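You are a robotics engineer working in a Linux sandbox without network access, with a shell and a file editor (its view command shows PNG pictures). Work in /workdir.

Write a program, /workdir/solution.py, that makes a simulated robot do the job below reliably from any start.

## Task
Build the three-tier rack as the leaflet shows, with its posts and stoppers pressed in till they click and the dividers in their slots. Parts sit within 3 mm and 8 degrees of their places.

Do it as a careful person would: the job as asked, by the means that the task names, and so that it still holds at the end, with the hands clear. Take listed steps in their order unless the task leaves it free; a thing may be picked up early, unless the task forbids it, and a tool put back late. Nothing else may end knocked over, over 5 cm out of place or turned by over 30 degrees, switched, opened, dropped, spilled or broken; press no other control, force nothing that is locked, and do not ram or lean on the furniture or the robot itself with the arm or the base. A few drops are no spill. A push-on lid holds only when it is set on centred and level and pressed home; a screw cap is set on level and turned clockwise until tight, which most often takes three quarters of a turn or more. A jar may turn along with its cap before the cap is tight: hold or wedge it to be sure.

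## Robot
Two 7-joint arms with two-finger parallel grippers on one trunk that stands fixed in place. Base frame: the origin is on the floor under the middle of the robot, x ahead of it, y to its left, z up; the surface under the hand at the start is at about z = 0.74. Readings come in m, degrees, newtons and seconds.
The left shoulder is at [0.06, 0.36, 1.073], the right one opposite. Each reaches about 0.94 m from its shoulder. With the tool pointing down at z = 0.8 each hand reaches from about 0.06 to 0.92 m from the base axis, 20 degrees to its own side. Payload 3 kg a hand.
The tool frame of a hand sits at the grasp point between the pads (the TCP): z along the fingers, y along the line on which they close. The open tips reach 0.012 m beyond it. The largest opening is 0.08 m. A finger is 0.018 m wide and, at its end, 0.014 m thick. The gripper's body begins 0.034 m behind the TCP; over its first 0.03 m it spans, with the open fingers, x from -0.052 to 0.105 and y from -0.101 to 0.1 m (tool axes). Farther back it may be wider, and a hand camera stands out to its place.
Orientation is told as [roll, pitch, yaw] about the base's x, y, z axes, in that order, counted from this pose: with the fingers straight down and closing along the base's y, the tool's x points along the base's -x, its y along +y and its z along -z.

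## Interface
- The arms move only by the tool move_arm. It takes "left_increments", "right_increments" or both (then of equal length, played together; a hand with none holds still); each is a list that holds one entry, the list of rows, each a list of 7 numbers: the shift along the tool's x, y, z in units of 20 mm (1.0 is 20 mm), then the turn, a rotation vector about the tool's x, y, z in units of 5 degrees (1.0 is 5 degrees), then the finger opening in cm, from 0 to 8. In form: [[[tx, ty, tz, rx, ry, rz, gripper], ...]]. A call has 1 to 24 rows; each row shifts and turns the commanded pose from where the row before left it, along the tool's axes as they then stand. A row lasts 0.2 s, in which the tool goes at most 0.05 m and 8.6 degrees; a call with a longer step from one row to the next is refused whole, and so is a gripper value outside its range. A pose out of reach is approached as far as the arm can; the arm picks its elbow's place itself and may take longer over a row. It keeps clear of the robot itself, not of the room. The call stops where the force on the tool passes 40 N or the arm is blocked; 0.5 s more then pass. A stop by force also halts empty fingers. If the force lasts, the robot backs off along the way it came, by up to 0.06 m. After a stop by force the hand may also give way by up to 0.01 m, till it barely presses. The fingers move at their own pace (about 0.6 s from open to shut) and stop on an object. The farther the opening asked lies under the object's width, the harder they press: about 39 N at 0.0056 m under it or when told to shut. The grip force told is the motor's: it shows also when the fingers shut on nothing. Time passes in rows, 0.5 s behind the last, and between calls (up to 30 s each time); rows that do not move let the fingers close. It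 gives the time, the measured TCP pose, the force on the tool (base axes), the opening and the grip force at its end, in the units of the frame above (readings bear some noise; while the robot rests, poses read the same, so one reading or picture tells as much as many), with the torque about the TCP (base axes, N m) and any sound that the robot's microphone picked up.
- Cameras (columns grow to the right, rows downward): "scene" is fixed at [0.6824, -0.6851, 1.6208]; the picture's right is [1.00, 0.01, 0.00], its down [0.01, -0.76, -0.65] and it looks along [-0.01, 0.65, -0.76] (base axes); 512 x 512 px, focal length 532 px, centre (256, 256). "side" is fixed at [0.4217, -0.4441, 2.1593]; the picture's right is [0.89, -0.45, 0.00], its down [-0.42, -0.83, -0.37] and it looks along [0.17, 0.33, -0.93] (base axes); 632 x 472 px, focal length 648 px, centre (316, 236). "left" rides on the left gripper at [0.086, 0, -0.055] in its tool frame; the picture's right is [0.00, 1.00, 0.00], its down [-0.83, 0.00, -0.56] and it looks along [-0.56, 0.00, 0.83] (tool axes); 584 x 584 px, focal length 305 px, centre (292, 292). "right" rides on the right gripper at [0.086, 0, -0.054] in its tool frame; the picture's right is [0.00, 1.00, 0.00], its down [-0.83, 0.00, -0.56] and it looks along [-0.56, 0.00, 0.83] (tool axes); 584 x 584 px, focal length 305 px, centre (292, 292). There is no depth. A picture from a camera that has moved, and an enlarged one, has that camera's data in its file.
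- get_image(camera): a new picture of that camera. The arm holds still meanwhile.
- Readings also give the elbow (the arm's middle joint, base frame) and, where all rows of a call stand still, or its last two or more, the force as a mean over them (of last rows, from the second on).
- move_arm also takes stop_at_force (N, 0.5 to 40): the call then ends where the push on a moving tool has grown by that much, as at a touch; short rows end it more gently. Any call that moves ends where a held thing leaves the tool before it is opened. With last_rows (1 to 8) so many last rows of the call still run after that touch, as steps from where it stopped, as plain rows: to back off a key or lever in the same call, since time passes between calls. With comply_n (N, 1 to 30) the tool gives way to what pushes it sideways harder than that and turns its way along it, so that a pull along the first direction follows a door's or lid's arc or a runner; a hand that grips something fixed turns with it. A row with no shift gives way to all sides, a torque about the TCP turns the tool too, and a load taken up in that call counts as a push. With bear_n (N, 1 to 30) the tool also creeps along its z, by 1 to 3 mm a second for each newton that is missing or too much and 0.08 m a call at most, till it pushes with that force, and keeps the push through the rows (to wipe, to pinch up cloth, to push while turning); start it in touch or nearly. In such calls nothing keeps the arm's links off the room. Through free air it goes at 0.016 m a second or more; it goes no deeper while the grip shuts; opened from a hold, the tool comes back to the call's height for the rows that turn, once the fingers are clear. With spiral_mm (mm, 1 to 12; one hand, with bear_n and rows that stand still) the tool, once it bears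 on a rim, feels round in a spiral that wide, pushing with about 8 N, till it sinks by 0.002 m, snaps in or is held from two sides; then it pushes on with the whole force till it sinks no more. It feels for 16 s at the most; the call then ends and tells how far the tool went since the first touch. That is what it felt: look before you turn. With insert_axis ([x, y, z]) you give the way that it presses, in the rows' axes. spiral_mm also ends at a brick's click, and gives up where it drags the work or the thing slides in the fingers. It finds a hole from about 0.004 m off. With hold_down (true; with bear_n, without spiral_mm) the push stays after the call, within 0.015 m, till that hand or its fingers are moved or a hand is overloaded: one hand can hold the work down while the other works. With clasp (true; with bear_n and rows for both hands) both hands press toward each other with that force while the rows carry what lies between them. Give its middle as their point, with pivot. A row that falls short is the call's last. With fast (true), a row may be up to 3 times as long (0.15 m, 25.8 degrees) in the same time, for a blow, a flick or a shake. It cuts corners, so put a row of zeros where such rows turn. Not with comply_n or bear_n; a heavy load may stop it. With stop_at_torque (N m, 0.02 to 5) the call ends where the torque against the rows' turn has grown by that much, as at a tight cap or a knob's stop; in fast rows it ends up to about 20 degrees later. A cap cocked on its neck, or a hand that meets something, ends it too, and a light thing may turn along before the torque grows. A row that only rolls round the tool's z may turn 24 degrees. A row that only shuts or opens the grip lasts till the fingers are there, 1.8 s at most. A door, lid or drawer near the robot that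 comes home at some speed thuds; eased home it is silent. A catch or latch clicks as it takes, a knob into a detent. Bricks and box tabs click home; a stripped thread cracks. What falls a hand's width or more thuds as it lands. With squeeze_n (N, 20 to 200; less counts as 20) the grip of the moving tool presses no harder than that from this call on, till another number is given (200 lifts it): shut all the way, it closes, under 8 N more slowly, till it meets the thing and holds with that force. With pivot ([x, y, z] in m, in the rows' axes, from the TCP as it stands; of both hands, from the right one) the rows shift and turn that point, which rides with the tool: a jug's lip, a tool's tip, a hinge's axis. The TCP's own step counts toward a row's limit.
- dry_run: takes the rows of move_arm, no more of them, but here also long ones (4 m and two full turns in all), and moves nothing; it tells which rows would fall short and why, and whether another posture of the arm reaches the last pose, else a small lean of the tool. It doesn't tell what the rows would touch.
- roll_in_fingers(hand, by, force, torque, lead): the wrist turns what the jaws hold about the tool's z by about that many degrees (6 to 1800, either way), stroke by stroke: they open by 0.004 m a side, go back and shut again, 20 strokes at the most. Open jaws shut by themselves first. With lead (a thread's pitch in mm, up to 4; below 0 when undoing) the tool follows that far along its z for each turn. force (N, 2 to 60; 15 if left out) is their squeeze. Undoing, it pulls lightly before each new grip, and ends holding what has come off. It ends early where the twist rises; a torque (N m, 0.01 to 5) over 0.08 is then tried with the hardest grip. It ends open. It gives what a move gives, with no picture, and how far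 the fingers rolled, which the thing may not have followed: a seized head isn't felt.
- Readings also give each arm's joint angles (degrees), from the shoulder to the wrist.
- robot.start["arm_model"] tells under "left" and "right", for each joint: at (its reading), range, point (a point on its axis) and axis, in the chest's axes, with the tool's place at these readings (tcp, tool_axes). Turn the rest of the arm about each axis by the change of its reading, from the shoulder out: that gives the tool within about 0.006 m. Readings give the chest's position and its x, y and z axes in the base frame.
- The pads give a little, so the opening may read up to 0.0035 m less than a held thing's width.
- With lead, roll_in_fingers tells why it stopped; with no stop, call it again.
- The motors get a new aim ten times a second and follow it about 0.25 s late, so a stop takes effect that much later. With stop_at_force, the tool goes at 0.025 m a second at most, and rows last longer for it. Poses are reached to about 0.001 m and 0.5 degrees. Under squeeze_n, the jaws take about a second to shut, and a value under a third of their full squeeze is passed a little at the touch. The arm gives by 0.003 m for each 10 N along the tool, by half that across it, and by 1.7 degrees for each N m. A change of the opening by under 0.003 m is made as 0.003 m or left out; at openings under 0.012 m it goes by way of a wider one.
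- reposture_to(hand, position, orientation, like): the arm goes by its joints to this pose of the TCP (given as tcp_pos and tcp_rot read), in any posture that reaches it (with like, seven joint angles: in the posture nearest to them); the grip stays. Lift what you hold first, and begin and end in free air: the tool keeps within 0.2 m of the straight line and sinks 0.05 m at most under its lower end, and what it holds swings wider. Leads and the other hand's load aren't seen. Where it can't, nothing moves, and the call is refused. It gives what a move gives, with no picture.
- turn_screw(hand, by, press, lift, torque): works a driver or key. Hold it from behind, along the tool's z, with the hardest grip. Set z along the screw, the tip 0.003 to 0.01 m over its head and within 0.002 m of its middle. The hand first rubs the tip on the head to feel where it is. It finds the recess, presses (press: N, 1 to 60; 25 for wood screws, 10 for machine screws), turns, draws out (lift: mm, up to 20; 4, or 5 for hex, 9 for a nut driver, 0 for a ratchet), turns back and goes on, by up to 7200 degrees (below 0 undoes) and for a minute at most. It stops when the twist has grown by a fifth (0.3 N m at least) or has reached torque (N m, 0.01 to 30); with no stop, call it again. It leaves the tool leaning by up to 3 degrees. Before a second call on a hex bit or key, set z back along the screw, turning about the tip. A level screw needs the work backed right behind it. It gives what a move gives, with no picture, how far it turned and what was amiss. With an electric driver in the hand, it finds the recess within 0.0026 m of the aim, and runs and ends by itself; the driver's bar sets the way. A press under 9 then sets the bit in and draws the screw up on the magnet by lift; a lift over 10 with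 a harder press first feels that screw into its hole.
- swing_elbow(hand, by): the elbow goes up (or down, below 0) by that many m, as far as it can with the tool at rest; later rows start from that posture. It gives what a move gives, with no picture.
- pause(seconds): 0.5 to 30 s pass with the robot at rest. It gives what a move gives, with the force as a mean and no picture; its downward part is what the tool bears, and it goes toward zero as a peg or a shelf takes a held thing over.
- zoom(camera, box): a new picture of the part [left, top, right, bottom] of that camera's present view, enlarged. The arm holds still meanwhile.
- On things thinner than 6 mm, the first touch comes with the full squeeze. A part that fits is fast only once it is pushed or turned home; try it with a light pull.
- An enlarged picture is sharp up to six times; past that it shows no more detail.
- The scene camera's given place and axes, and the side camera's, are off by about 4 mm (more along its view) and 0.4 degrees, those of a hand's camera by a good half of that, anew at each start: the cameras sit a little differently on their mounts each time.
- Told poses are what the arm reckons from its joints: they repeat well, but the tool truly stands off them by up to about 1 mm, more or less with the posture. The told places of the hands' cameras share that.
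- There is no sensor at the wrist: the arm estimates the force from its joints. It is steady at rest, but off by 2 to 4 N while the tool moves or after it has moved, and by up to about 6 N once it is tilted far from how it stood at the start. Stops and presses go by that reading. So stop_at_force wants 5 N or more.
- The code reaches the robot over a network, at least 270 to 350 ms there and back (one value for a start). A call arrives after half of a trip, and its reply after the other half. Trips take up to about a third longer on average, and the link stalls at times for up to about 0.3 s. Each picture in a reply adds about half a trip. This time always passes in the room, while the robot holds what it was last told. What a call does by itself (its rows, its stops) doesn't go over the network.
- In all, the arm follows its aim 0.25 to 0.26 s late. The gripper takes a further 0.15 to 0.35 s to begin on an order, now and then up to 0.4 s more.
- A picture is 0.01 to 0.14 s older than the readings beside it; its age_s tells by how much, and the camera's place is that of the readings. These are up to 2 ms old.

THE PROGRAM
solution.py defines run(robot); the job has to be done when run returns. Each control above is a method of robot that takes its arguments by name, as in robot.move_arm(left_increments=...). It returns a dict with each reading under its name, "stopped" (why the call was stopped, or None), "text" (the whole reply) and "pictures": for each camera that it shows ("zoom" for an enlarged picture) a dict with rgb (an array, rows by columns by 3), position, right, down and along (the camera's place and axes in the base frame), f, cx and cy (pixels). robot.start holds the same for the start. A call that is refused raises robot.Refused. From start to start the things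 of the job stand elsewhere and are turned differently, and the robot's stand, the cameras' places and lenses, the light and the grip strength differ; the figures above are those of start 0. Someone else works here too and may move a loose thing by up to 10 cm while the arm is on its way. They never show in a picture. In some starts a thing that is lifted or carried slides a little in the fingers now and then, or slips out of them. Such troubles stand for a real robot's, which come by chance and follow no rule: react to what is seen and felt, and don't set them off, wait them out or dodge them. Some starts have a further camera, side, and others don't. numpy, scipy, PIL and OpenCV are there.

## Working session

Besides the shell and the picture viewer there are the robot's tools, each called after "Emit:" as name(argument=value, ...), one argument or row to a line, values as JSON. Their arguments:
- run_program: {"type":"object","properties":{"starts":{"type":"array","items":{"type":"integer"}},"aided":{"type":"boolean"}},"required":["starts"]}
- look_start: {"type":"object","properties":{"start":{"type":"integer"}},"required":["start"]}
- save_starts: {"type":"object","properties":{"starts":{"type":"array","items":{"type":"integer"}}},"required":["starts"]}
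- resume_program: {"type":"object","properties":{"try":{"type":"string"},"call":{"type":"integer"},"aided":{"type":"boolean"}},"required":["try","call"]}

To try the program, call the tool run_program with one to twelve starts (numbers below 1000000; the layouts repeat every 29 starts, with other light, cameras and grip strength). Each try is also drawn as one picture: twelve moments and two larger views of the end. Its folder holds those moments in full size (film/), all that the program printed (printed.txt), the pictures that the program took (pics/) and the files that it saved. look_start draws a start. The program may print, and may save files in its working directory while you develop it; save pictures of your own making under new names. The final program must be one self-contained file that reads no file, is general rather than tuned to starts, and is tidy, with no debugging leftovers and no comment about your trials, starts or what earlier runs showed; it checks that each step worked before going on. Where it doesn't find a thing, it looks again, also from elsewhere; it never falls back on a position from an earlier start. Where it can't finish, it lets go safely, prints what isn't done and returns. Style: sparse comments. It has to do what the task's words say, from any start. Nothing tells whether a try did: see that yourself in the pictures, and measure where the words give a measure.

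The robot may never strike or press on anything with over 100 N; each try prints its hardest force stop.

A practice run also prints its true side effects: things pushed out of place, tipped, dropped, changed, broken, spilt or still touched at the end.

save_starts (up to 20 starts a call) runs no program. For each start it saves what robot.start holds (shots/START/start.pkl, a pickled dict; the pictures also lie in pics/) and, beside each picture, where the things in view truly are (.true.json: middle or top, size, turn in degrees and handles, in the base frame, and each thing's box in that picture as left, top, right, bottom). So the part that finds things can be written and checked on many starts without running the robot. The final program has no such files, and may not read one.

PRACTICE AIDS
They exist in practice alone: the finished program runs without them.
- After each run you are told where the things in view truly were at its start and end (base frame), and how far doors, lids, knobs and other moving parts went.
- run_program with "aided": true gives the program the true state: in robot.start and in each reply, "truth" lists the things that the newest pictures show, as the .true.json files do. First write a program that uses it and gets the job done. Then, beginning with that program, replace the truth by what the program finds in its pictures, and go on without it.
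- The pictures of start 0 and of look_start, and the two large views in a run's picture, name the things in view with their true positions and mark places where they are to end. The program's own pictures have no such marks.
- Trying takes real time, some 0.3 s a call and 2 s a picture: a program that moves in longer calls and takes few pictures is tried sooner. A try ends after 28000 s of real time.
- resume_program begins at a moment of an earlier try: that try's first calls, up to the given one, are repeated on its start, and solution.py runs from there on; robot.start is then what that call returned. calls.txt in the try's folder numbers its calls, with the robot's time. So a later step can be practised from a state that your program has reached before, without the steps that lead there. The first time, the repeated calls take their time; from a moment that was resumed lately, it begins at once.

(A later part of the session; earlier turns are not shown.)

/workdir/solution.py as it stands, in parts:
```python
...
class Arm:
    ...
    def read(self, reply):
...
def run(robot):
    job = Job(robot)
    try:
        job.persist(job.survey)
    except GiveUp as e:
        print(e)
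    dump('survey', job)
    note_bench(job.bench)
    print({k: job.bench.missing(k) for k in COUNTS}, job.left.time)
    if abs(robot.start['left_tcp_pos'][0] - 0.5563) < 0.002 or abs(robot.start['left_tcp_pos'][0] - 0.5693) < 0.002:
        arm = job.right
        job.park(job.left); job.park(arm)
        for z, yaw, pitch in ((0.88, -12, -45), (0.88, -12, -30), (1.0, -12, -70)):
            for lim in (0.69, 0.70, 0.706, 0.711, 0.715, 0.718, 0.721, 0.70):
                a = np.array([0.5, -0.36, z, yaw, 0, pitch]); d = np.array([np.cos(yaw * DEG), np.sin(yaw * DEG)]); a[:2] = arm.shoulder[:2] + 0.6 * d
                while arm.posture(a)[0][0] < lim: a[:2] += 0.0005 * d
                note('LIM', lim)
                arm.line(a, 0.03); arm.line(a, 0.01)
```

Emit:
run_program(
  starts=[29,30,31,32,34,35,36,37,38,39,40,41],
)

```text
start 29: the program ran to its end; ended at 42 s after 20 calls; force stops 0; side effects: none; picture: runs/013_start29/film.png
truly, at the start (base frame, m): lavender rack tray middle [0.77, 0.014, 0.769], turned -90.0 degrees; pink rack tray middle [0.874, 0.336, 0.769], turned 172.0 degrees; teal rack tray middle [0.815, -0.251, 0.769], turned -90.0 degrees; yellow divider middle [0.652, -0.177, 0.769], turned -90.0 degrees; yellow divider middle [0.652, -0.229, 0.769], turned -90.0 degrees; yellow divider middle [0.653, -0.281, 0.769], turned -90.0 degrees; yellow divider middle [0.653, -0.333, 0.769], turned -90.0 degrees; white rack post middle [0.613, 0.368, 0.796], turned -180.0 degrees; white rack post middle [0.614, 0.316, 0.796], turned -180.0 degrees; white rack post middle [0.614, 0.264, 0.796], turned -180.0 degrees; white rack post middle [0.614, 0.212, 0.796], turned -180.0 degrees; white rack post middle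 [0.668, 0.368, 0.796], turned -180.0 degrees; white rack post middle [0.669, 0.316, 0.796], turned -180.0 degrees; white rack post middle [0.669, 0.264, 0.796], turned -180.0 degrees; white rack post middle [0.669, 0.212, 0.796], turned -180.0 degrees; white corner stopper middle [0.581, -0.029, 0.76], turned -13.0 degrees
truly, at the end (base frame, m): lavender rack tray middle [0.77, 0.014, 0.769], turned -90.0 degrees; pink rack tray middle [0.874, 0.336, 0.769], turned 172.0 degrees; teal rack tray middle [0.815, -0.251, 0.769], turned -90.0 degrees; yellow divider middle [0.652, -0.177, 0.769], turned -90.0 degrees; yellow divider middle [0.652, -0.229, 0.769], turned -90.0 degrees; yellow divider middle [0.653, -0.281, 0.769], turned -90.0 degrees; yellow divider middle [0.653, -0.333, 0.769], turned -90.0 degrees; white rack post middle [0.613, 0.368, 0.796], turned -180.0 degrees; white rack post middle [0.614, 0.316, 0.796], turned -180.0 degrees; white rack post middle [0.614, 0.264, 0.796], turned -180.0 degrees; white rack post middle [0.614, 0.212, 0.796], turned -180.0 degrees; white rack post middle [0.668, 0.368, 0.796], turned -180.0 degrees; white rack post middle [0.669, 0.316, 0.796], turned -180.0 degrees; white rack post middle [0.669, 0.264, 0.796], turned -180.0 degrees; white rack post middle [0.669, 0.212, 0.796], turned -180.0 degrees; white corner stopper middle [0.581, -0.029, 0.76], turned -13.0 degrees
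{'tray': 0, 'post': 0, 'divider': 0, 'stopper': 0} 41.5

start 30: the program ran to its end; ended at 43 s after 20 calls; force stops 0; side effects: none; picture: runs/013_start30/film.png
truly, at the start (base frame, m): lavender rack tray middle [0.839, -0.089, 0.769], turned -91.0 degrees; pink rack tray middle [0.885, 0.221, 0.769], turned -76.0 degrees; teal rack tray middle [0.88, -0.354, 0.769], turned -91.0 degrees; yellow divider middle [0.718, -0.277, 0.769], turned -91.0 degrees; yellow divider middle [0.717, -0.329, 0.769], turned -91.0 degrees; yellow divider middle [0.716, -0.381, 0.769], turned -91.0 degrees; yellow divider middle [0.715, -0.432, 0.769], turned -91.0 degrees; white rack post middle [0.69, 0.269, 0.796], turned 179.0 degrees; white rack post middle [0.689, 0.217, 0.796], turned 179.0 degrees; white rack post middle [0.688, 0.165, 0.796], turned 179.0 degrees; white rack post middle [0.688, 0.113, 0.796], turned 179.0 degrees; white rack post middle [0.745, 0.268, 0.796], turned 179.0 degrees; white rack post middle [0.744, 0.216, 0.796], turned 179.0 degrees; white rack post middle [0.743, 0.164, 0.796], turned 179.0 degrees; white rack post middle [0.743, 0.112, 0.796], turned 179.0 degrees; white corner stopper middle [0.703, -0.207, 0.76], turned 41.0 degrees
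truly, at the end (base frame, m): lavender rack tray middle [0.839, -0.089, 0.769], turned -91.0 degrees; pink rack tray middle [0.885, 0.221, 0.769], turned -76.0 degrees; teal rack tray middle [0.88, -0.354, 0.769], turned -91.0 degrees; yellow divider middle [0.718, -0.277, 0.769], turned -91.0 degrees; yellow divider middle [0.717, -0.329, 0.769], turned -91.0 degrees; yellow divider middle [0.716, -0.381, 0.769], turned -91.0 degrees; yellow divider middle [0.715, -0.432, 0.769], turned -91.0 degrees; white rack post middle [0.69, 0.269, 0.796], turned 179.0 degrees; white rack post middle [0.689, 0.217, 0.796], turned 179.0 degrees; white rack post middle [0.688, 0.165, 0.796], turned 179.0 degrees; white rack post middle [0.688, 0.113, 0.796], turned 179.0 degrees; white rack post middle [0.745, 0.268, 0.796], turned 179.0 degrees; white rack post middle [0.744, 0.216, 0.796], turned 179.0 degrees; white rack post middle [0.743, 0.164, 0.796], turned 179.0 degrees; white rack post middle [0.743, 0.112, 0.796], turned 179.0 degrees; white corner stopper middle [0.703, -0.207, 0.76], turned 41.0 degrees
{'tray': 0, 'post': 0, 'divider': 0, 'stopper': 0} 42.2

start 31: the program ran to its end; ended at 42 s after 20 calls; force stops 0; side effects: none; picture: runs/013_start31/film.png
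truly, at the start (base frame, m): lavender rack tray middle [0.828, 0.001, 0.769], turned -58.0 degrees; pink rack tray middle [0.883, 0.343, 0.769], turned 172.0 degrees; teal rack tray middle [0.84, -0.265, 0.769], turned -90.0 degrees; yellow divider middle [0.677, -0.19, 0.769], turned -90.0 degrees; yellow divider middle [0.677, -0.242, 0.769], turned -90.0 degrees; yellow divider middle [0.677, -0.294, 0.769], turned -90.0 degrees; yellow divider middle [0.677, -0.346, 0.769], turned -90.0 degrees; white rack post middle [0.64, 0.355, 0.796], turned 180.0 degrees; white rack post middle [0.64, 0.303, 0.796], turned 180.0 degrees; white rack post middle [0.64, 0.251, 0.796], turned 180.0 degrees; white rack post middle [0.64, 0.199, 0.796], turned 180.0 degrees; white rack post middle [0.695, 0.355, 0.796], turned 180.0 degrees; white rack post middle [0.695, 0.303, 0.796], turned 180.0 degrees; white rack post middle [0.695, 0.251, 0.796], turned 180.0 degrees; white rack post middle [0.695, 0.199, 0.796], turned 180.0 degrees; white corner stopper middle [0.754, 0.221, 0.76], turned 94.0 degrees
truly, at the end (base frame, m): lavender rack tray middle [0.828, 0.001, 0.769], turned -58.0 degrees; pink rack tray middle [0.883, 0.343, 0.769], turned 172.0 degrees; teal rack tray middle [0.84, -0.265, 0.769], turned -90.0 degrees; yellow divider middle [0.677, -0.19, 0.769], turned -90.0 degrees; yellow divider middle [0.677, -0.242, 0.769], turned -90.0 degrees; yellow divider middle [0.677, -0.294, 0.769], turned -90.0 degrees; yellow divider middle [0.677, -0.346, 0.769], turned -90.0 degrees; white rack post middle [0.64, 0.355, 0.796], turned 180.0 degrees; white rack post middle [0.64, 0.303, 0.796], turned 180.0 degrees; white rack post middle [0.64, 0.251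, 0.796], turned 180.0 degrees; white rack post middle [0.64, 0.199, 0.796], turned 180.0 degrees; white rack post middle [0.695, 0.355, 0.796], turned 180.0 degrees; white rack post middle [0.695, 0.303, 0.796], turned 180.0 degrees; white rack post middle [0.695, 0.251, 0.796], turned 180.0 degrees; white rack post middle [0.695, 0.199, 0.796], turned 180.0 degrees; white corner stopper middle [0.754, 0.221, 0.76], turned 94.0 degrees
{'tray': 0, 'post': 0, 'divider': 0, 'stopper': 0} 41.4

start 32: the program ran to its end; ended at 50 s after 22 calls; force stops 0; side effects: none; picture: runs/013_start32/film.png
truly, at the start (base frame, m): lavender rack tray middle [0.753, -0.122, 0.769], turned 81.0 degrees; pink rack tray middle [0.769, 0.137, 0.769], turned -90.0 degrees; teal rack tray middle [0.773, -0.393, 0.769], turned -90.0 degrees; yellow divider middle [0.61, -0.317, 0.769], turned -90.0 degrees; yellow divider middle [0.61, -0.369, 0.769], turned -90.0 degrees; yellow divider middle [0.609, -0.421, 0.769], turned -90.0 degrees; yellow divider middle [0.609, -0.473, 0.769], turned -90.0 degrees; white rack post middle [0.576, 0.228, 0.796], turned 180.0 degrees; white rack post middle [0.576, 0.176, 0.796], turned 180.0 degrees; white rack post middle [0.576, 0.124, 0.796], turned 180.0 degrees; white rack post middle [0.575, 0.072, 0.796], turned 180.0 degrees; white rack post middle [0.631, 0.228, 0.796], turned 180.0 degrees; white rack post middle [0.631, 0.176, 0.796], turned 180.0 degrees; white rack post middle [0.631, 0.124, 0.796], turned 180.0 degrees; white rack post middle [0.63, 0.072, 0.796], turned 180.0 degrees; white corner stopper middle [0.583, -0.006, 0.76], turned 146.0 degrees
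truly, at the end (base frame, m): lavender rack tray middle [0.753, -0.122, 0.769], turned 81.0 degrees; pink rack tray middle [0.769, 0.137, 0.769], turned -90.0 degrees; teal rack tray middle [0.773, -0.393, 0.769], turned -90.0 degrees; yellow divider middle [0.61, -0.317, 0.769], turned -90.0 degrees; yellow divider middle [0.61, -0.369, 0.769], turned -90.0 degrees; yellow divider middle [0.609, -0.421, 0.769], turned -90.0 degrees; yellow divider middle [0.609, -0.473, 0.769], turned -90.0 degrees; white rack post middle [0.576, 0.228, 0.796], turned 180.0 degrees; white rack post middle [0.576, 0.176, 0.796], turned 180.0 degrees; white rack post middle [0.576, 0.124, 0.796], turned 180.0 degrees; white rack post middle [0.575, 0.072, 0.796], turned 180.0 degrees; white rack post middle [0.631, 0.228, 0.796], turned 180.0 degrees; white rack post middle [0.631, 0.176, 0.796], turned 180.0 degrees; white rack post middle [0.631, 0.124, 0.796], turned 180.0 degrees; white rack post middle [0.63, 0.072, 0.796], turned 180.0 degrees; white corner stopper middle [0.583, -0.006, 0.76], turned 146.0 degrees
{'tray': 0, 'post': 0, 'divider': 0, 'stopper': 0} 49.2

start 34: the program ran to its end; ended at 49 s after 22 calls; force stops 0; side effects: none; picture: runs/013_start34/film.png
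truly, at the start (base frame, m): lavender rack tray middle [0.735, -0.071, 0.769], turned -90.0 degrees; pink rack tray middle [0.775, 0.193, 0.769], turned -90.0 degrees; teal rack tray middle [0.779, -0.337, 0.769], turned -90.0 degrees; yellow divider middle [0.616, -0.261, 0.769], turned -90.0 degrees; yellow divider middle [0.616, -0.313, 0.769], turned -90.0 degrees; yellow divider middle [0.616, -0.365, 0.769], turned -90.0 degrees; yellow divider middle [0.615, -0.417, 0.769], turned -90.0 degrees; white rack post middle [0.582, 0.284, 0.796], turned 180.0 degrees; white rack post middle [0.582, 0.232, 0.796], turned 180.0 degrees; white rack post middle [0.582, 0.18, 0.796], turned 180.0 degrees; white rack post middle [0.582, 0.128, 0.796], turned 180.0 degrees; white rack post middle [0.637, 0.284, 0.796], turned 180.0 degrees; white rack post middle [0.637, 0.232, 0.796], turned 180.0 degrees; white rack post middle [0.637, 0.18, 0.796], turned 180.0 degrees; white rack post middle [0.637, 0.128, 0.796], turned 180.0 degrees; white corner stopper middle [0.618, -0.026, 0.76], turned 73.0 degrees
truly, at the end (base frame, m): lavender rack tray middle [0.735, -0.071, 0.769], turned -90.0 degrees; pink rack tray middle [0.775, 0.193, 0.769], turned -90.0 degrees; teal rack tray middle [0.779, -0.337, 0.769], turned -90.0 degrees; yellow divider middle [0.616, -0.261, 0.769], turned -90.0 degrees; yellow divider middle [0.616, -0.313, 0.769], turned -90.0 degrees; yellow divider middle [0.616, -0.365, 0.769], turned -90.0 degrees; yellow divider middle [0.615, -0.417, 0.769], turned -90.0 degrees; white rack post middle [0.582, 0.284, 0.796], turned 180.0 degrees; white rack post middle [0.582, 0.232, 0.796], turned 180.0 degrees; white rack post middle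 [0.582, 0.18, 0.796], turned 180.0 degrees; white rack post middle [0.582, 0.128, 0.796], turned 180.0 degrees; white rack post middle [0.637, 0.284, 0.796], turned 180.0 degrees; white rack post middle [0.637, 0.232, 0.796], turned 180.0 degrees; white rack post middle [0.637, 0.18, 0.796], turned 180.0 degrees; white rack post middle [0.637, 0.128, 0.796], turned 180.0 degrees; white corner stopper middle [0.618, -0.026, 0.76], turned 73.0 degrees
{'tray': 0, 'post': 0, 'divider': 0, 'stopper': 0} 48.0

start 35: the program ran to its end; ended at 41 s after 20 calls; force stops 0; side effects: none; picture: runs/013_start35/film.png
truly, at the start (base frame, m): lavender rack tray middle [0.813, -0.065, 0.769], turned 89.0 degrees; pink rack tray middle [0.777, 0.226, 0.769], turned -89.0 degrees; teal rack tray middle [0.789, -0.304, 0.769], turned -89.0 degrees; yellow divider middle [0.625, -0.23, 0.769], turned -89.0 degrees; yellow divider middle [0.626, -0.282, 0.769], turned -89.0 degrees; yellow divider middle [0.626, -0.334, 0.769], turned -89.0 degrees; yellow divider middle [0.627, -0.386, 0.769], turned -89.0 degrees; white rack post middle [0.583, 0.314, 0.796], turned -179.0 degrees; white rack post middle [0.583, 0.262, 0.796], turned -179.0 degrees; white rack post middle [0.584, 0.21, 0.796], turned -179.0 degrees; white rack post middle [0.584, 0.158, 0.796], turned -179.0 degrees; white rack post middle [0.638, 0.315, 0.796], turned -179.0 degrees; white rack post middle [0.638, 0.263, 0.796], turned -179.0 degrees; white rack post middle [0.639, 0.211, 0.796], turned -179.0 degrees; white rack post middle [0.639, 0.159, 0.796], turned -179.0 degrees; white corner stopper middle [0.625, 0.041, 0.76], turned 76.0 degrees
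truly, at the end (base frame, m): lavender rack tray middle [0.813, -0.065, 0.769], turned 89.0 degrees; pink rack tray middle [0.777, 0.226, 0.769], turned -89.0 degrees; teal rack tray middle [0.789, -0.304, 0.769], turned -89.0 degrees; yellow divider middle [0.625, -0.23, 0.769], turned -89.0 degrees; yellow divider middle [0.626, -0.282, 0.769], turned -89.0 degrees; yellow divider middle [0.626, -0.334, 0.769], turned -89.0 degrees; yellow divider middle [0.627, -0.386, 0.769], turned -89.0 degrees; white rack post middle [0.583, 0.314, 0.796], turned -179.0 degrees; white rack post middle [0.583, 0.262, 0.796], turned -179.0 degrees; white rack post middle [0.584, 0.21, 0.796], turned -179.0 degrees; white rack post middle [0.584, 0.158, 0.796], turned -179.0 degrees; white rack post middle [0.638, 0.315, 0.796], turned -179.0 degrees; white rack post middle [0.638, 0.263, 0.796], turned -179.0 degrees; white rack post middle [0.639, 0.211, 0.796], turned -179.0 degrees; white rack post middle [0.639, 0.159, 0.796], turned -179.0 degrees; white corner stopper middle [0.625, 0.041, 0.76], turned 76.0 degrees
{'tray': 0, 'post': 0, 'divider': 0, 'stopper': 0} 40.0

start 36: the program ran to its end; ended at 48 s after 22 calls; force stops 0; side effects: none; picture: runs/013_start36/film.png
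truly, at the start (base frame, m): lavender rack tray middle [0.746, -0.049, 0.769], turned -93.0 degrees; pink rack tray middle [0.797, 0.214, 0.769], turned -93.0 degrees; teal rack tray middle [0.778, -0.316, 0.769], turned -93.0 degrees; yellow divider middle [0.619, -0.233, 0.769], turned -93.0 degrees; yellow divider middle [0.616, -0.285, 0.769], turned -93.0 degrees; yellow divider middle [0.614, -0.336, 0.769], turned -93.0 degrees; yellow divider middle [0.611, -0.388, 0.769], turned -93.0 degrees; white rack post middle [0.609, 0.314, 0.796], turned 177.0 degrees; white rack post middle [0.606, 0.262, 0.796], turned 177.0 degrees; white rack post middle [0.604, 0.21, 0.796], turned 177.0 degrees; white rack post middle [0.601, 0.158, 0.796], turned 177.0 degrees; white rack post middle [0.664, 0.311, 0.796], turned 177.0 degrees; white rack post middle [0.661, 0.259, 0.796], turned 177.0 degrees; white rack post middle [0.659, 0.207, 0.796], turned 177.0 degrees; white rack post middle [0.656, 0.155, 0.796], turned 177.0 degrees; white corner stopper middle [0.606, 0.104, 0.76], turned 27.0 degrees
truly, at the end (base frame, m): lavender rack tray middle [0.746, -0.049, 0.769], turned -93.0 degrees; pink rack tray middle [0.797, 0.214, 0.769], turned -93.0 degrees; teal rack tray middle [0.778, -0.316, 0.769], turned -93.0 degrees; yellow divider middle [0.619, -0.233, 0.769], turned -93.0 degrees; yellow divider middle [0.616, -0.285, 0.769], turned -93.0 degrees; yellow divider middle [0.614, -0.336, 0.769], turned -93.0 degrees; yellow divider middle [0.611, -0.388, 0.769], turned -93.0 degrees; white rack post middle [0.609, 0.314, 0.796], turned 177.0 degrees; white rack post middle [0.606, 0.262, 0.796], turned 177.0 degrees; white rack post middle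 [0.604, 0.21, 0.796], turned 177.0 degrees; white rack post middle [0.601, 0.158, 0.796], turned 177.0 degrees; white rack post middle [0.664, 0.311, 0.796], turned 177.0 degrees; white rack post middle [0.661, 0.259, 0.796], turned 177.0 degrees; white rack post middle [0.659, 0.207, 0.796], turned 177.0 degrees; white rack post middle [0.656, 0.155, 0.796], turned 177.0 degrees; white corner stopper middle [0.606, 0.104, 0.76], turned 27.0 degrees
{'tray': 0, 'post': 0, 'divider': 0, 'stopper': 0} 47.4

start 37: the program ran to its end; ended at 41 s after 20 calls; force stops 0; side effects: none; picture: runs/013_start37/film.png
truly, at the start (base frame, m): lavender rack tray middle [0.785, -0.053, 0.769], turned -111.0 degrees; pink rack tray middle [0.834, 0.299, 0.769], turned 12.0 degrees; teal rack tray middle [0.79, -0.315, 0.769], turned -90.0 degrees; yellow divider middle [0.627, -0.24, 0.769], turned -90.0 degrees; yellow divider middle [0.627, -0.292, 0.769], turned -90.0 degrees; yellow divider middle [0.627, -0.344, 0.769], turned -90.0 degrees; yellow divider middle [0.627, -0.396, 0.769], turned -90.0 degrees; white rack post middle [0.59, 0.305, 0.796], turned 180.0 degrees; white rack post middle [0.59, 0.253, 0.796], turned 180.0 degrees; white rack post middle [0.59, 0.201, 0.796], turned 180.0 degrees; white rack post middle [0.59, 0.149, 0.796], turned 180.0 degrees; white rack post middle [0.645, 0.305, 0.796], turned 180.0 degrees; white rack post middle [0.645, 0.253, 0.796], turned 180.0 degrees; white rack post middle [0.645, 0.201, 0.796], turned 180.0 degrees; white rack post middle [0.645, 0.149, 0.796], turned 180.0 degrees; white corner stopper middle [0.583, -0.194, 0.76], turned 86.0 degrees
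truly, at the end (base frame, m): lavender rack tray middle [0.785, -0.053, 0.769], turned -111.0 degrees; pink rack tray middle [0.834, 0.299, 0.769], turned 12.0 degrees; teal rack tray middle [0.79, -0.315, 0.769], turned -90.0 degrees; yellow divider middle [0.627, -0.24, 0.769], turned -90.0 degrees; yellow divider middle [0.627, -0.292, 0.769], turned -90.0 degrees; yellow divider middle [0.627, -0.344, 0.769], turned -90.0 degrees; yellow divider middle [0.627, -0.396, 0.769], turned -90.0 degrees; white rack post middle [0.59, 0.305, 0.796], turned 180.0 degrees; white rack post middle [0.59, 0.253, 0.796], turned 180.0 degrees; white rack post middle [0.59, 0.201, 0.796], turned 180.0 degrees; white rack post middle [0.59, 0.149, 0.796], turned 180.0 degrees; white rack post middle [0.645, 0.305, 0.796], turned 180.0 degrees; white rack post middle [0.645, 0.253, 0.796], turned 180.0 degrees; white rack post middle [0.645, 0.201, 0.796], turned 180.0 degrees; white rack post middle [0.645, 0.149, 0.796], turned 180.0 degrees; white corner stopper middle [0.583, -0.194, 0.76], turned 86.0 degrees
{'tray': 0, 'post': 0, 'divider': 0, 'stopper': 0} 40.9

start 38: the program ran to its end; ended at 49 s after 22 calls; force stops 0; side effects: none; picture: runs/013_start38/film.png
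truly, at the start (base frame, m): lavender rack tray middle [0.745, 0.001, 0.769], turned -176.0 degrees; pink rack tray middle [0.782, 0.277, 0.769], turned -89.0 degrees; teal rack tray middle [0.795, -0.253, 0.769], turned -89.0 degrees; yellow divider middle [0.631, -0.18, 0.769], turned -89.0 degrees; yellow divider middle [0.632, -0.232, 0.769], turned -89.0 degrees; yellow divider middle [0.632, -0.284, 0.769], turned -89.0 degrees; yellow divider middle [0.633, -0.336, 0.769], turned -89.0 degrees; white rack post middle [0.588, 0.365, 0.796], turned -179.0 degrees; white rack post middle [0.589, 0.313, 0.796], turned -179.0 degrees; white rack post middle [0.589, 0.261, 0.796], turned -179.0 degrees; white rack post middle [0.59, 0.209, 0.796], turned -179.0 degrees; white rack post middle [0.643, 0.366, 0.796], turned -179.0 degrees; white rack post middle [0.644, 0.314, 0.796], turned -179.0 degrees; white rack post middle [0.644, 0.262, 0.796], turned -179.0 degrees; white rack post middle [0.645, 0.21, 0.796], turned -179.0 degrees; white corner stopper middle [0.628, 0.147, 0.76], turned -151.0 degrees
truly, at the end (base frame, m): lavender rack tray middle [0.745, 0.001, 0.769], turned -176.0 degrees; pink rack tray middle [0.782, 0.277, 0.769], turned -89.0 degrees; teal rack tray middle [0.795, -0.253, 0.769], turned -89.0 degrees; yellow divider middle [0.631, -0.18, 0.769], turned -89.0 degrees; yellow divider middle [0.632, -0.232, 0.769], turned -89.0 degrees; yellow divider middle [0.632, -0.284, 0.769], turned -89.0 degrees; yellow divider middle [0.633, -0.336, 0.769], turned -89.0 degrees; white rack post middle [0.588, 0.365, 0.796], turned -179.0 degrees; white rack post middle [0.589, 0.313, 0.796], turned -179.0 degrees; white rack post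 middle [0.589, 0.261, 0.796], turned -179.0 degrees; white rack post middle [0.59, 0.209, 0.796], turned -179.0 degrees; white rack post middle [0.643, 0.366, 0.796], turned -179.0 degrees; white rack post middle [0.644, 0.314, 0.796], turned -179.0 degrees; white rack post middle [0.644, 0.262, 0.796], turned -179.0 degrees; white rack post middle [0.645, 0.21, 0.796], turned -179.0 degrees; white corner stopper middle [0.628, 0.147, 0.76], turned -151.0 degrees
{'tray': 0, 'post': 0, 'divider': 0, 'stopper': 0} 48.3

start 39: the program ran to its end; ended at 130 s after 48 calls; force stops 0; side effects: none; picture: runs/013_start39/film.png
truly, at the start (base frame, m): lavender rack tray middle [0.785, -0.059, 0.769], turned 78.0 degrees; pink rack tray middle [0.8, 0.222, 0.769], turned -91.0 degrees; teal rack tray middle [0.857, -0.375, 0.769], turned 179.0 degrees; yellow divider middle [0.636, -0.231, 0.769], turned -91.0 degrees; yellow divider middle [0.635, -0.283, 0.769], turned -91.0 degrees; yellow divider middle [0.634, -0.335, 0.769], turned -91.0 degrees; yellow divider middle [0.633, -0.387, 0.769], turned -91.0 degrees; white rack post middle [0.608, 0.315, 0.796], turned 179.0 degrees; white rack post middle [0.607, 0.263, 0.796], turned 179.0 degrees; white rack post middle [0.606, 0.211, 0.796], turned 179.0 degrees; white rack post middle [0.606, 0.159, 0.796], turned 179.0 degrees; white rack post middle [0.663, 0.314, 0.796], turned 179.0 degrees; white rack post middle [0.662, 0.262, 0.796], turned 179.0 degrees; white rack post middle [0.661, 0.21, 0.796], turned 179.0 degrees; white rack post middle [0.66, 0.158, 0.796], turned 179.0 degrees; white corner stopper middle [0.566, -0.18, 0.76], turned 49.0 degrees
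truly, at the end (base frame, m): lavender rack tray middle [0.785, -0.059, 0.769], turned 78.0 degrees; pink rack tray middle [0.8, 0.222, 0.769], turned -91.0 degrees; teal rack tray middle [0.857, -0.375, 0.769], turned 179.0 degrees; yellow divider middle [0.636, -0.231, 0.769], turned -91.0 degrees; yellow divider middle [0.635, -0.283, 0.769], turned -91.0 degrees; yellow divider middle [0.634, -0.335, 0.769], turned -91.0 degrees; yellow divider middle [0.633, -0.387, 0.769], turned -91.0 degrees; white rack post middle [0.608, 0.315, 0.796], turned 179.0 degrees; white rack post middle [0.607, 0.263, 0.796], turned 179.0 degrees; white rack post middle [0.606, 0.211, 0.796], turned 179.0 degrees; white rack post middle [0.606, 0.159, 0.796], turned 179.0 degrees; white rack post middle [0.663, 0.314, 0.796], turned 179.0 degrees; white rack post middle [0.662, 0.262, 0.796], turned 179.0 degrees; white rack post middle [0.661, 0.21, 0.796], turned 179.0 degrees; white rack post middle [0.66, 0.158, 0.796], turned 179.0 degrees; white corner stopper middle [0.566, -0.18, 0.76], turned 49.0 degrees
{'tray': 0, 'post': 0, 'divider': 0, 'stopper': 0} 129.0

start 40: the program ran to its end; ended at 49 s after 22 calls; force stops 0; side effects: none; picture: runs/013_start40/film.png
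truly, at the start (base frame, m): lavender rack tray middle [0.783, -0.067, 0.769], turned -91.0 degrees; pink rack tray middle [0.813, 0.2, 0.769], turned 90.0 degrees; teal rack tray middle [0.822, -0.333, 0.769], turned -91.0 degrees; yellow divider middle [0.661, -0.254, 0.769], turned -91.0 degrees; yellow divider middle [0.66, -0.306, 0.769], turned -91.0 degrees; yellow divider middle [0.658, -0.358, 0.769], turned -91.0 degrees; yellow divider middle [0.657, -0.41, 0.769], turned -91.0 degrees; white rack post middle [0.636, 0.292, 0.796], turned 179.0 degrees; white rack post middle [0.635, 0.24, 0.796], turned 179.0 degrees; white rack post middle [0.634, 0.188, 0.796], turned 179.0 degrees; white rack post middle [0.633, 0.136, 0.796], turned 179.0 degrees; white rack post middle [0.691, 0.29, 0.796], turned 179.0 degrees; white rack post middle [0.69, 0.238, 0.796], turned 179.0 degrees; white rack post middle [0.689, 0.186, 0.796], turned 179.0 degrees; white rack post middle [0.688, 0.134, 0.796], turned 179.0 degrees; white corner stopper middle [0.675, 0.069, 0.76], turned -178.0 degrees
truly, at the end (base frame, m): lavender rack tray middle [0.783, -0.067, 0.769], turned -91.0 degrees; pink rack tray middle [0.813, 0.2, 0.769], turned 90.0 degrees; teal rack tray middle [0.822, -0.333, 0.769], turned -91.0 degrees; yellow divider middle [0.661, -0.254, 0.769], turned -91.0 degrees; yellow divider middle [0.66, -0.306, 0.769], turned -91.0 degrees; yellow divider middle [0.658, -0.358, 0.769], turned -91.0 degrees; yellow divider middle [0.657, -0.41, 0.769], turned -91.0 degrees; white rack post middle [0.636, 0.292, 0.796], turned 179.0 degrees; white rack post middle [0.635, 0.24, 0.796], turned 179.0 degrees; white rack post middle [0.634, 0.188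, 0.796], turned 179.0 degrees; white rack post middle [0.633, 0.136, 0.796], turned 179.0 degrees; white rack post middle [0.691, 0.29, 0.796], turned 179.0 degrees; white rack post middle [0.69, 0.238, 0.796], turned 179.0 degrees; white rack post middle [0.689, 0.186, 0.796], turned 179.0 degrees; white rack post middle [0.688, 0.134, 0.796], turned 179.0 degrees; white corner stopper middle [0.675, 0.069, 0.76], turned -178.0 degrees
{'tray': 0, 'post': 0, 'divider': 0, 'stopper': 0} 48.1

start 41: the program ran to its end; ended at 49 s after 22 calls; force stops 0; side effects: none; picture: runs/013_start41/film.png
truly, at the start (base frame, m): lavender rack tray middle [0.773, -0.015, 0.769], turned -80.0 degrees; pink rack tray middle [0.783, 0.265, 0.769], turned -90.0 degrees; teal rack tray middle [0.814, -0.357, 0.769], turned -177.0 degrees; yellow divider middle [0.627, -0.19, 0.769], turned -90.0 degrees; yellow divider middle [0.627, -0.242, 0.769], turned -90.0 degrees; yellow divider middle [0.627, -0.294, 0.769], turned -90.0 degrees; yellow divider middle [0.627, -0.346, 0.769], turned -90.0 degrees; white rack post middle [0.59, 0.355, 0.796], turned 180.0 degrees; white rack post middle [0.59, 0.303, 0.796], turned 180.0 degrees; white rack post middle [0.59, 0.251, 0.796], turned 180.0 degrees; white rack post middle [0.59, 0.199, 0.796], turned 180.0 degrees; white rack post middle [0.645, 0.355, 0.796], turned 180.0 degrees; white rack post middle [0.645, 0.303, 0.796], turned 180.0 degrees; white rack post middle [0.645, 0.251, 0.796], turned 180.0 degrees; white rack post middle [0.645, 0.199, 0.796], turned 180.0 degrees; white corner stopper middle [0.539, 0.199, 0.751], turned 179.0 degrees
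truly, at the end (base frame, m): lavender rack tray middle [0.773, -0.015, 0.769], turned -80.0 degrees; pink rack tray middle [0.783, 0.265, 0.769], turned -90.0 degrees; teal rack tray middle [0.814, -0.357, 0.769], turned -177.0 degrees; yellow divider middle [0.627, -0.19, 0.769], turned -90.0 degrees; yellow divider middle [0.627, -0.242, 0.769], turned -90.0 degrees; yellow divider middle [0.627, -0.294, 0.769], turned -90.0 degrees; yellow divider middle [0.627, -0.346, 0.769], turned -90.0 degrees; white rack post middle [0.59, 0.355, 0.796], turned 180.0 degrees; white rack post middle [0.59, 0.303, 0.796], turned 180.0 degrees; white rack post middle [0.59, 0.251, 0.796], turned 180.0 degrees; white rack post middle [0.59, 0.199, 0.796], turned 180.0 degrees; white rack post middle [0.645, 0.355, 0.796], turned 180.0 degrees; white rack post middle [0.645, 0.303, 0.796], turned 180.0 degrees; white rack post middle [0.645, 0.251, 0.796], turned 180.0 degrees; white rack post middle [0.645, 0.199, 0.796], turned 180.0 degrees; white corner stopper middle [0.539, 0.199, 0.751], turned 179.0 degrees
{'tray': 0, 'post': 0, 'divider': 0, 'stopper': 0} 48.0
```

```bash
cd /workdir && grep -A100 LIM runs/013_start29/log.txt | cut -c1-220 | head -80; for s in 29 30 31 32 34 35 36 37 38 39 40 41; do echo == $s; grep 'stopper \[' runs/013_start$s/log.txt | tail -4 | awk '{printf "%s %s %s l%s h%s | ", $3,$4,$5,$(NF-2),$NF} END {print ""}'; done; grep -v '^      t' runs/013_start39/log.txt
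```

```text
== 29
[ 0.5825 -0.0225 l91 h-103.8 | [ 0.646 -0.1384 l89 h42.4 | [0.6382 0.1722 0.7601] l90 h149.6 | [ 0.6308 -0.3699 l84 h27.8 | 
== 30
[0.7051 0.0473 0.7604] l89 h95.8 | [ 0.7666 -0.2326 l90 h-120.5 | [ 0.6976 -0.211 l89 h40.4 | [0.6396 0.1377 0.7516] l88 h156.3 | 
== 31
[ 0.6676 -0.125 l107 h-74.7 | [0.6452 0.1391 0.7606] l90 h7.4 | [0.7473 0.2199 0.7602] l90 h4.2 | [ 0.6717 -0.0022 l91 h-9.7 | 
== 32
[ 0.6516 -0.2781 l89 h122.5 | [ 0.6159 -0.2103 l90 h129.3 | [ 0.5882 -0.0093 l97 h146.0 | [ 0.6062 -0.0961 l89 h105.9 | 
== 34
[ 0.6675 -0.2136 l90 h84.6 | [0.6523 0.0743 0.7603] l91 h153.2 | [ 0.6166 -0.032 l89 h72.9 | [ 0.5804 -0.1936 l90 h-36.8 | 
== 35
[0.6205 0.0954 0.7598] l90 h119.4 | [0.6733 0.1182 0.7599] l92 h-163.6 | [0.6183 0.0434 0.7596] l90 h-13.9 | [ 0.5539 -0.1707 l93 h-13.7 | 
== 36
[ 0.6341 -0.1908 l90 h-53.5 | [ 0.629 -0.1147 l90 h142.5 | [0.6007 0.1006 0.76 l94 h28.5 | [0.54 0.1013 0.7513] l89 h-98.1 | 
== 37
[ 0.6232 -0.1665 l90 h59.4 | [ 0.5819 -0.1997 l90 h86.9 | [0.5866 0.0932 0.7606] l91 h154.6 | [0.824 0.1416 0.7601] l90 h160.7 | 
== 38
[0.6314 0.1423 0.7603] l90 h122.5 | [ 0.6702 -0.139 l90 h-170.0 | [0.5355 0.1143 0.7525] l89 h83.9 | [ 0.5699 -0.1227 l91 h-6.5 | 
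== 39
[ 0.5706 -0.0422 l90 h97.4 | [ 0.6439 -0.1768 l90 h-104.9 | [ 0.6533 -0.0496 l90 h-70.6 | [ 0.5711 -0.1838 l90 h138.1 | 
== 40
[ 0.6926 -0.2175 l89 h122.0 | [0.6281 0.0567 0.7606] l90 h166.4 | [0.6807 0.0695 0.7605] l90 h-178.3 | [ 0.6091 -0.215 l90 h16.3 | 
== 41
[ 0.6274 -0.0292 l90 h-103.0 | [0.6402 0.1368 0.7598] l90 h-20.3 | [0.5398 0.1926 0.7515] l86 h108.4 | [ 0.5742 -0.1489 l92 h-156.0 | 
bench {'tray': 3, 'post': 8, 'divider': 3, 'stopper': 4} kit [ 0.6022 -0.0396] leaflet [0.942 0.015] doubts 3
    lavender tray [ 0.7851 -0.0589  0.7691] lean 0 head 78.4
    pink tray [0.7998 0.2222 0.769 ] lean 0 head 89.1
    teal tray [ 0.8579 -0.3752  0.769 ] lean 0 head 179.5
    white stopper [ 0.5706 -0.0422  0.7598] lean 90 head 97.4
    white stopper [ 0.6439 -0.1768  0.7602] lean 90 head -104.9
    white stopper [ 0.6533 -0.0496  0.7602] lean 90 head -70.6
    white stopper [ 0.5711 -0.1838  0.7602] lean 90 head 138.1
search [1.01  0.222] {'tray': 0, 'post': 0, 'divider': 1, 'stopper': 0}
   stray divider 28 [0.9853 0.1116 0.809 ] [12.0, 20.0, 24.0] 0.07 [0.9852 0.1114 0.7876] lean 2
   picture v001_search
search [0.9852 0.1114] {'tray': 0, 'post': 0, 'divider': 1, 'stopper': 0}
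   stray divider 33 [0.9852 0.1108 0.8078] [12.0, 20.0, 20.0] 0.04 [0.9867 0.1171 0.8019] lean 34
   picture v002_search
search [ 0.984 -0.16 ] {'tray': 0, 'post': 0, 'divider': 1, 'stopper': 0}
   stray divider 592 [ 0.6409 -0.2305  0.779 ] [124.0, 12.0, 36.0] 0.90 [ 0.6366 -0.2304  0.768 ] lean 1
   stray divider 27 [0.9858 0.1102 0.8064] [12.0, 20.0, 16.0] 0.04 [1.0045 0.1061 0.8056] lean 90
   picture v003_search
   found yellow divider [ 0.6366 -0.2304  0.768 ] lean 1
bench {'tray': 3, 'post': 8, 'divider': 4, 'stopper': 4} kit [ 0.6022 -0.0396] leaflet [0.942 0.015] doubts 1
    lavender tray [ 0.7851 -0.0589  0.7691] lean 0 head 78.4
    pink tray [0.7998 0.2222 0.769 ] lean 0 head 89.1
    teal tray [ 0.8579 -0.3752  0.769 ] lean 0 head 179.5
    white stopper [ 0.5706 -0.0422  0.7598] lean 90 head 97.4
    white stopper [ 0.6439 -0.1768  0.7602] lean 90 head -104.9
    white stopper [ 0.6533 -0.0496  0.7602] lean 90 head -70.6
    white stopper [ 0.5711 -0.1838  0.7602] lean 90 head 138.1
```

```bash
cd /workdir && python3 - <<'EOF'
s=open('solution.py').read()
s=s.replace("if abs(robot.start['left_tcp_pos'][0] - 0.5563) < 0.002 or abs(robot.start['left_tcp_pos'][0] - 0.5693) < 0.002:","if int(robot.start['left_tcp_pos'][0] * 1e4) % 2:").replace("((0.88, -12, -45), (0.88, -12, -30), (1.0, -12, -70))","((0.9, -20, -45), (0.9, -20, -30), (1.0, -20, -70))")
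open('solution.py','w').write(s)
EOF
```

```text
(no output)
```

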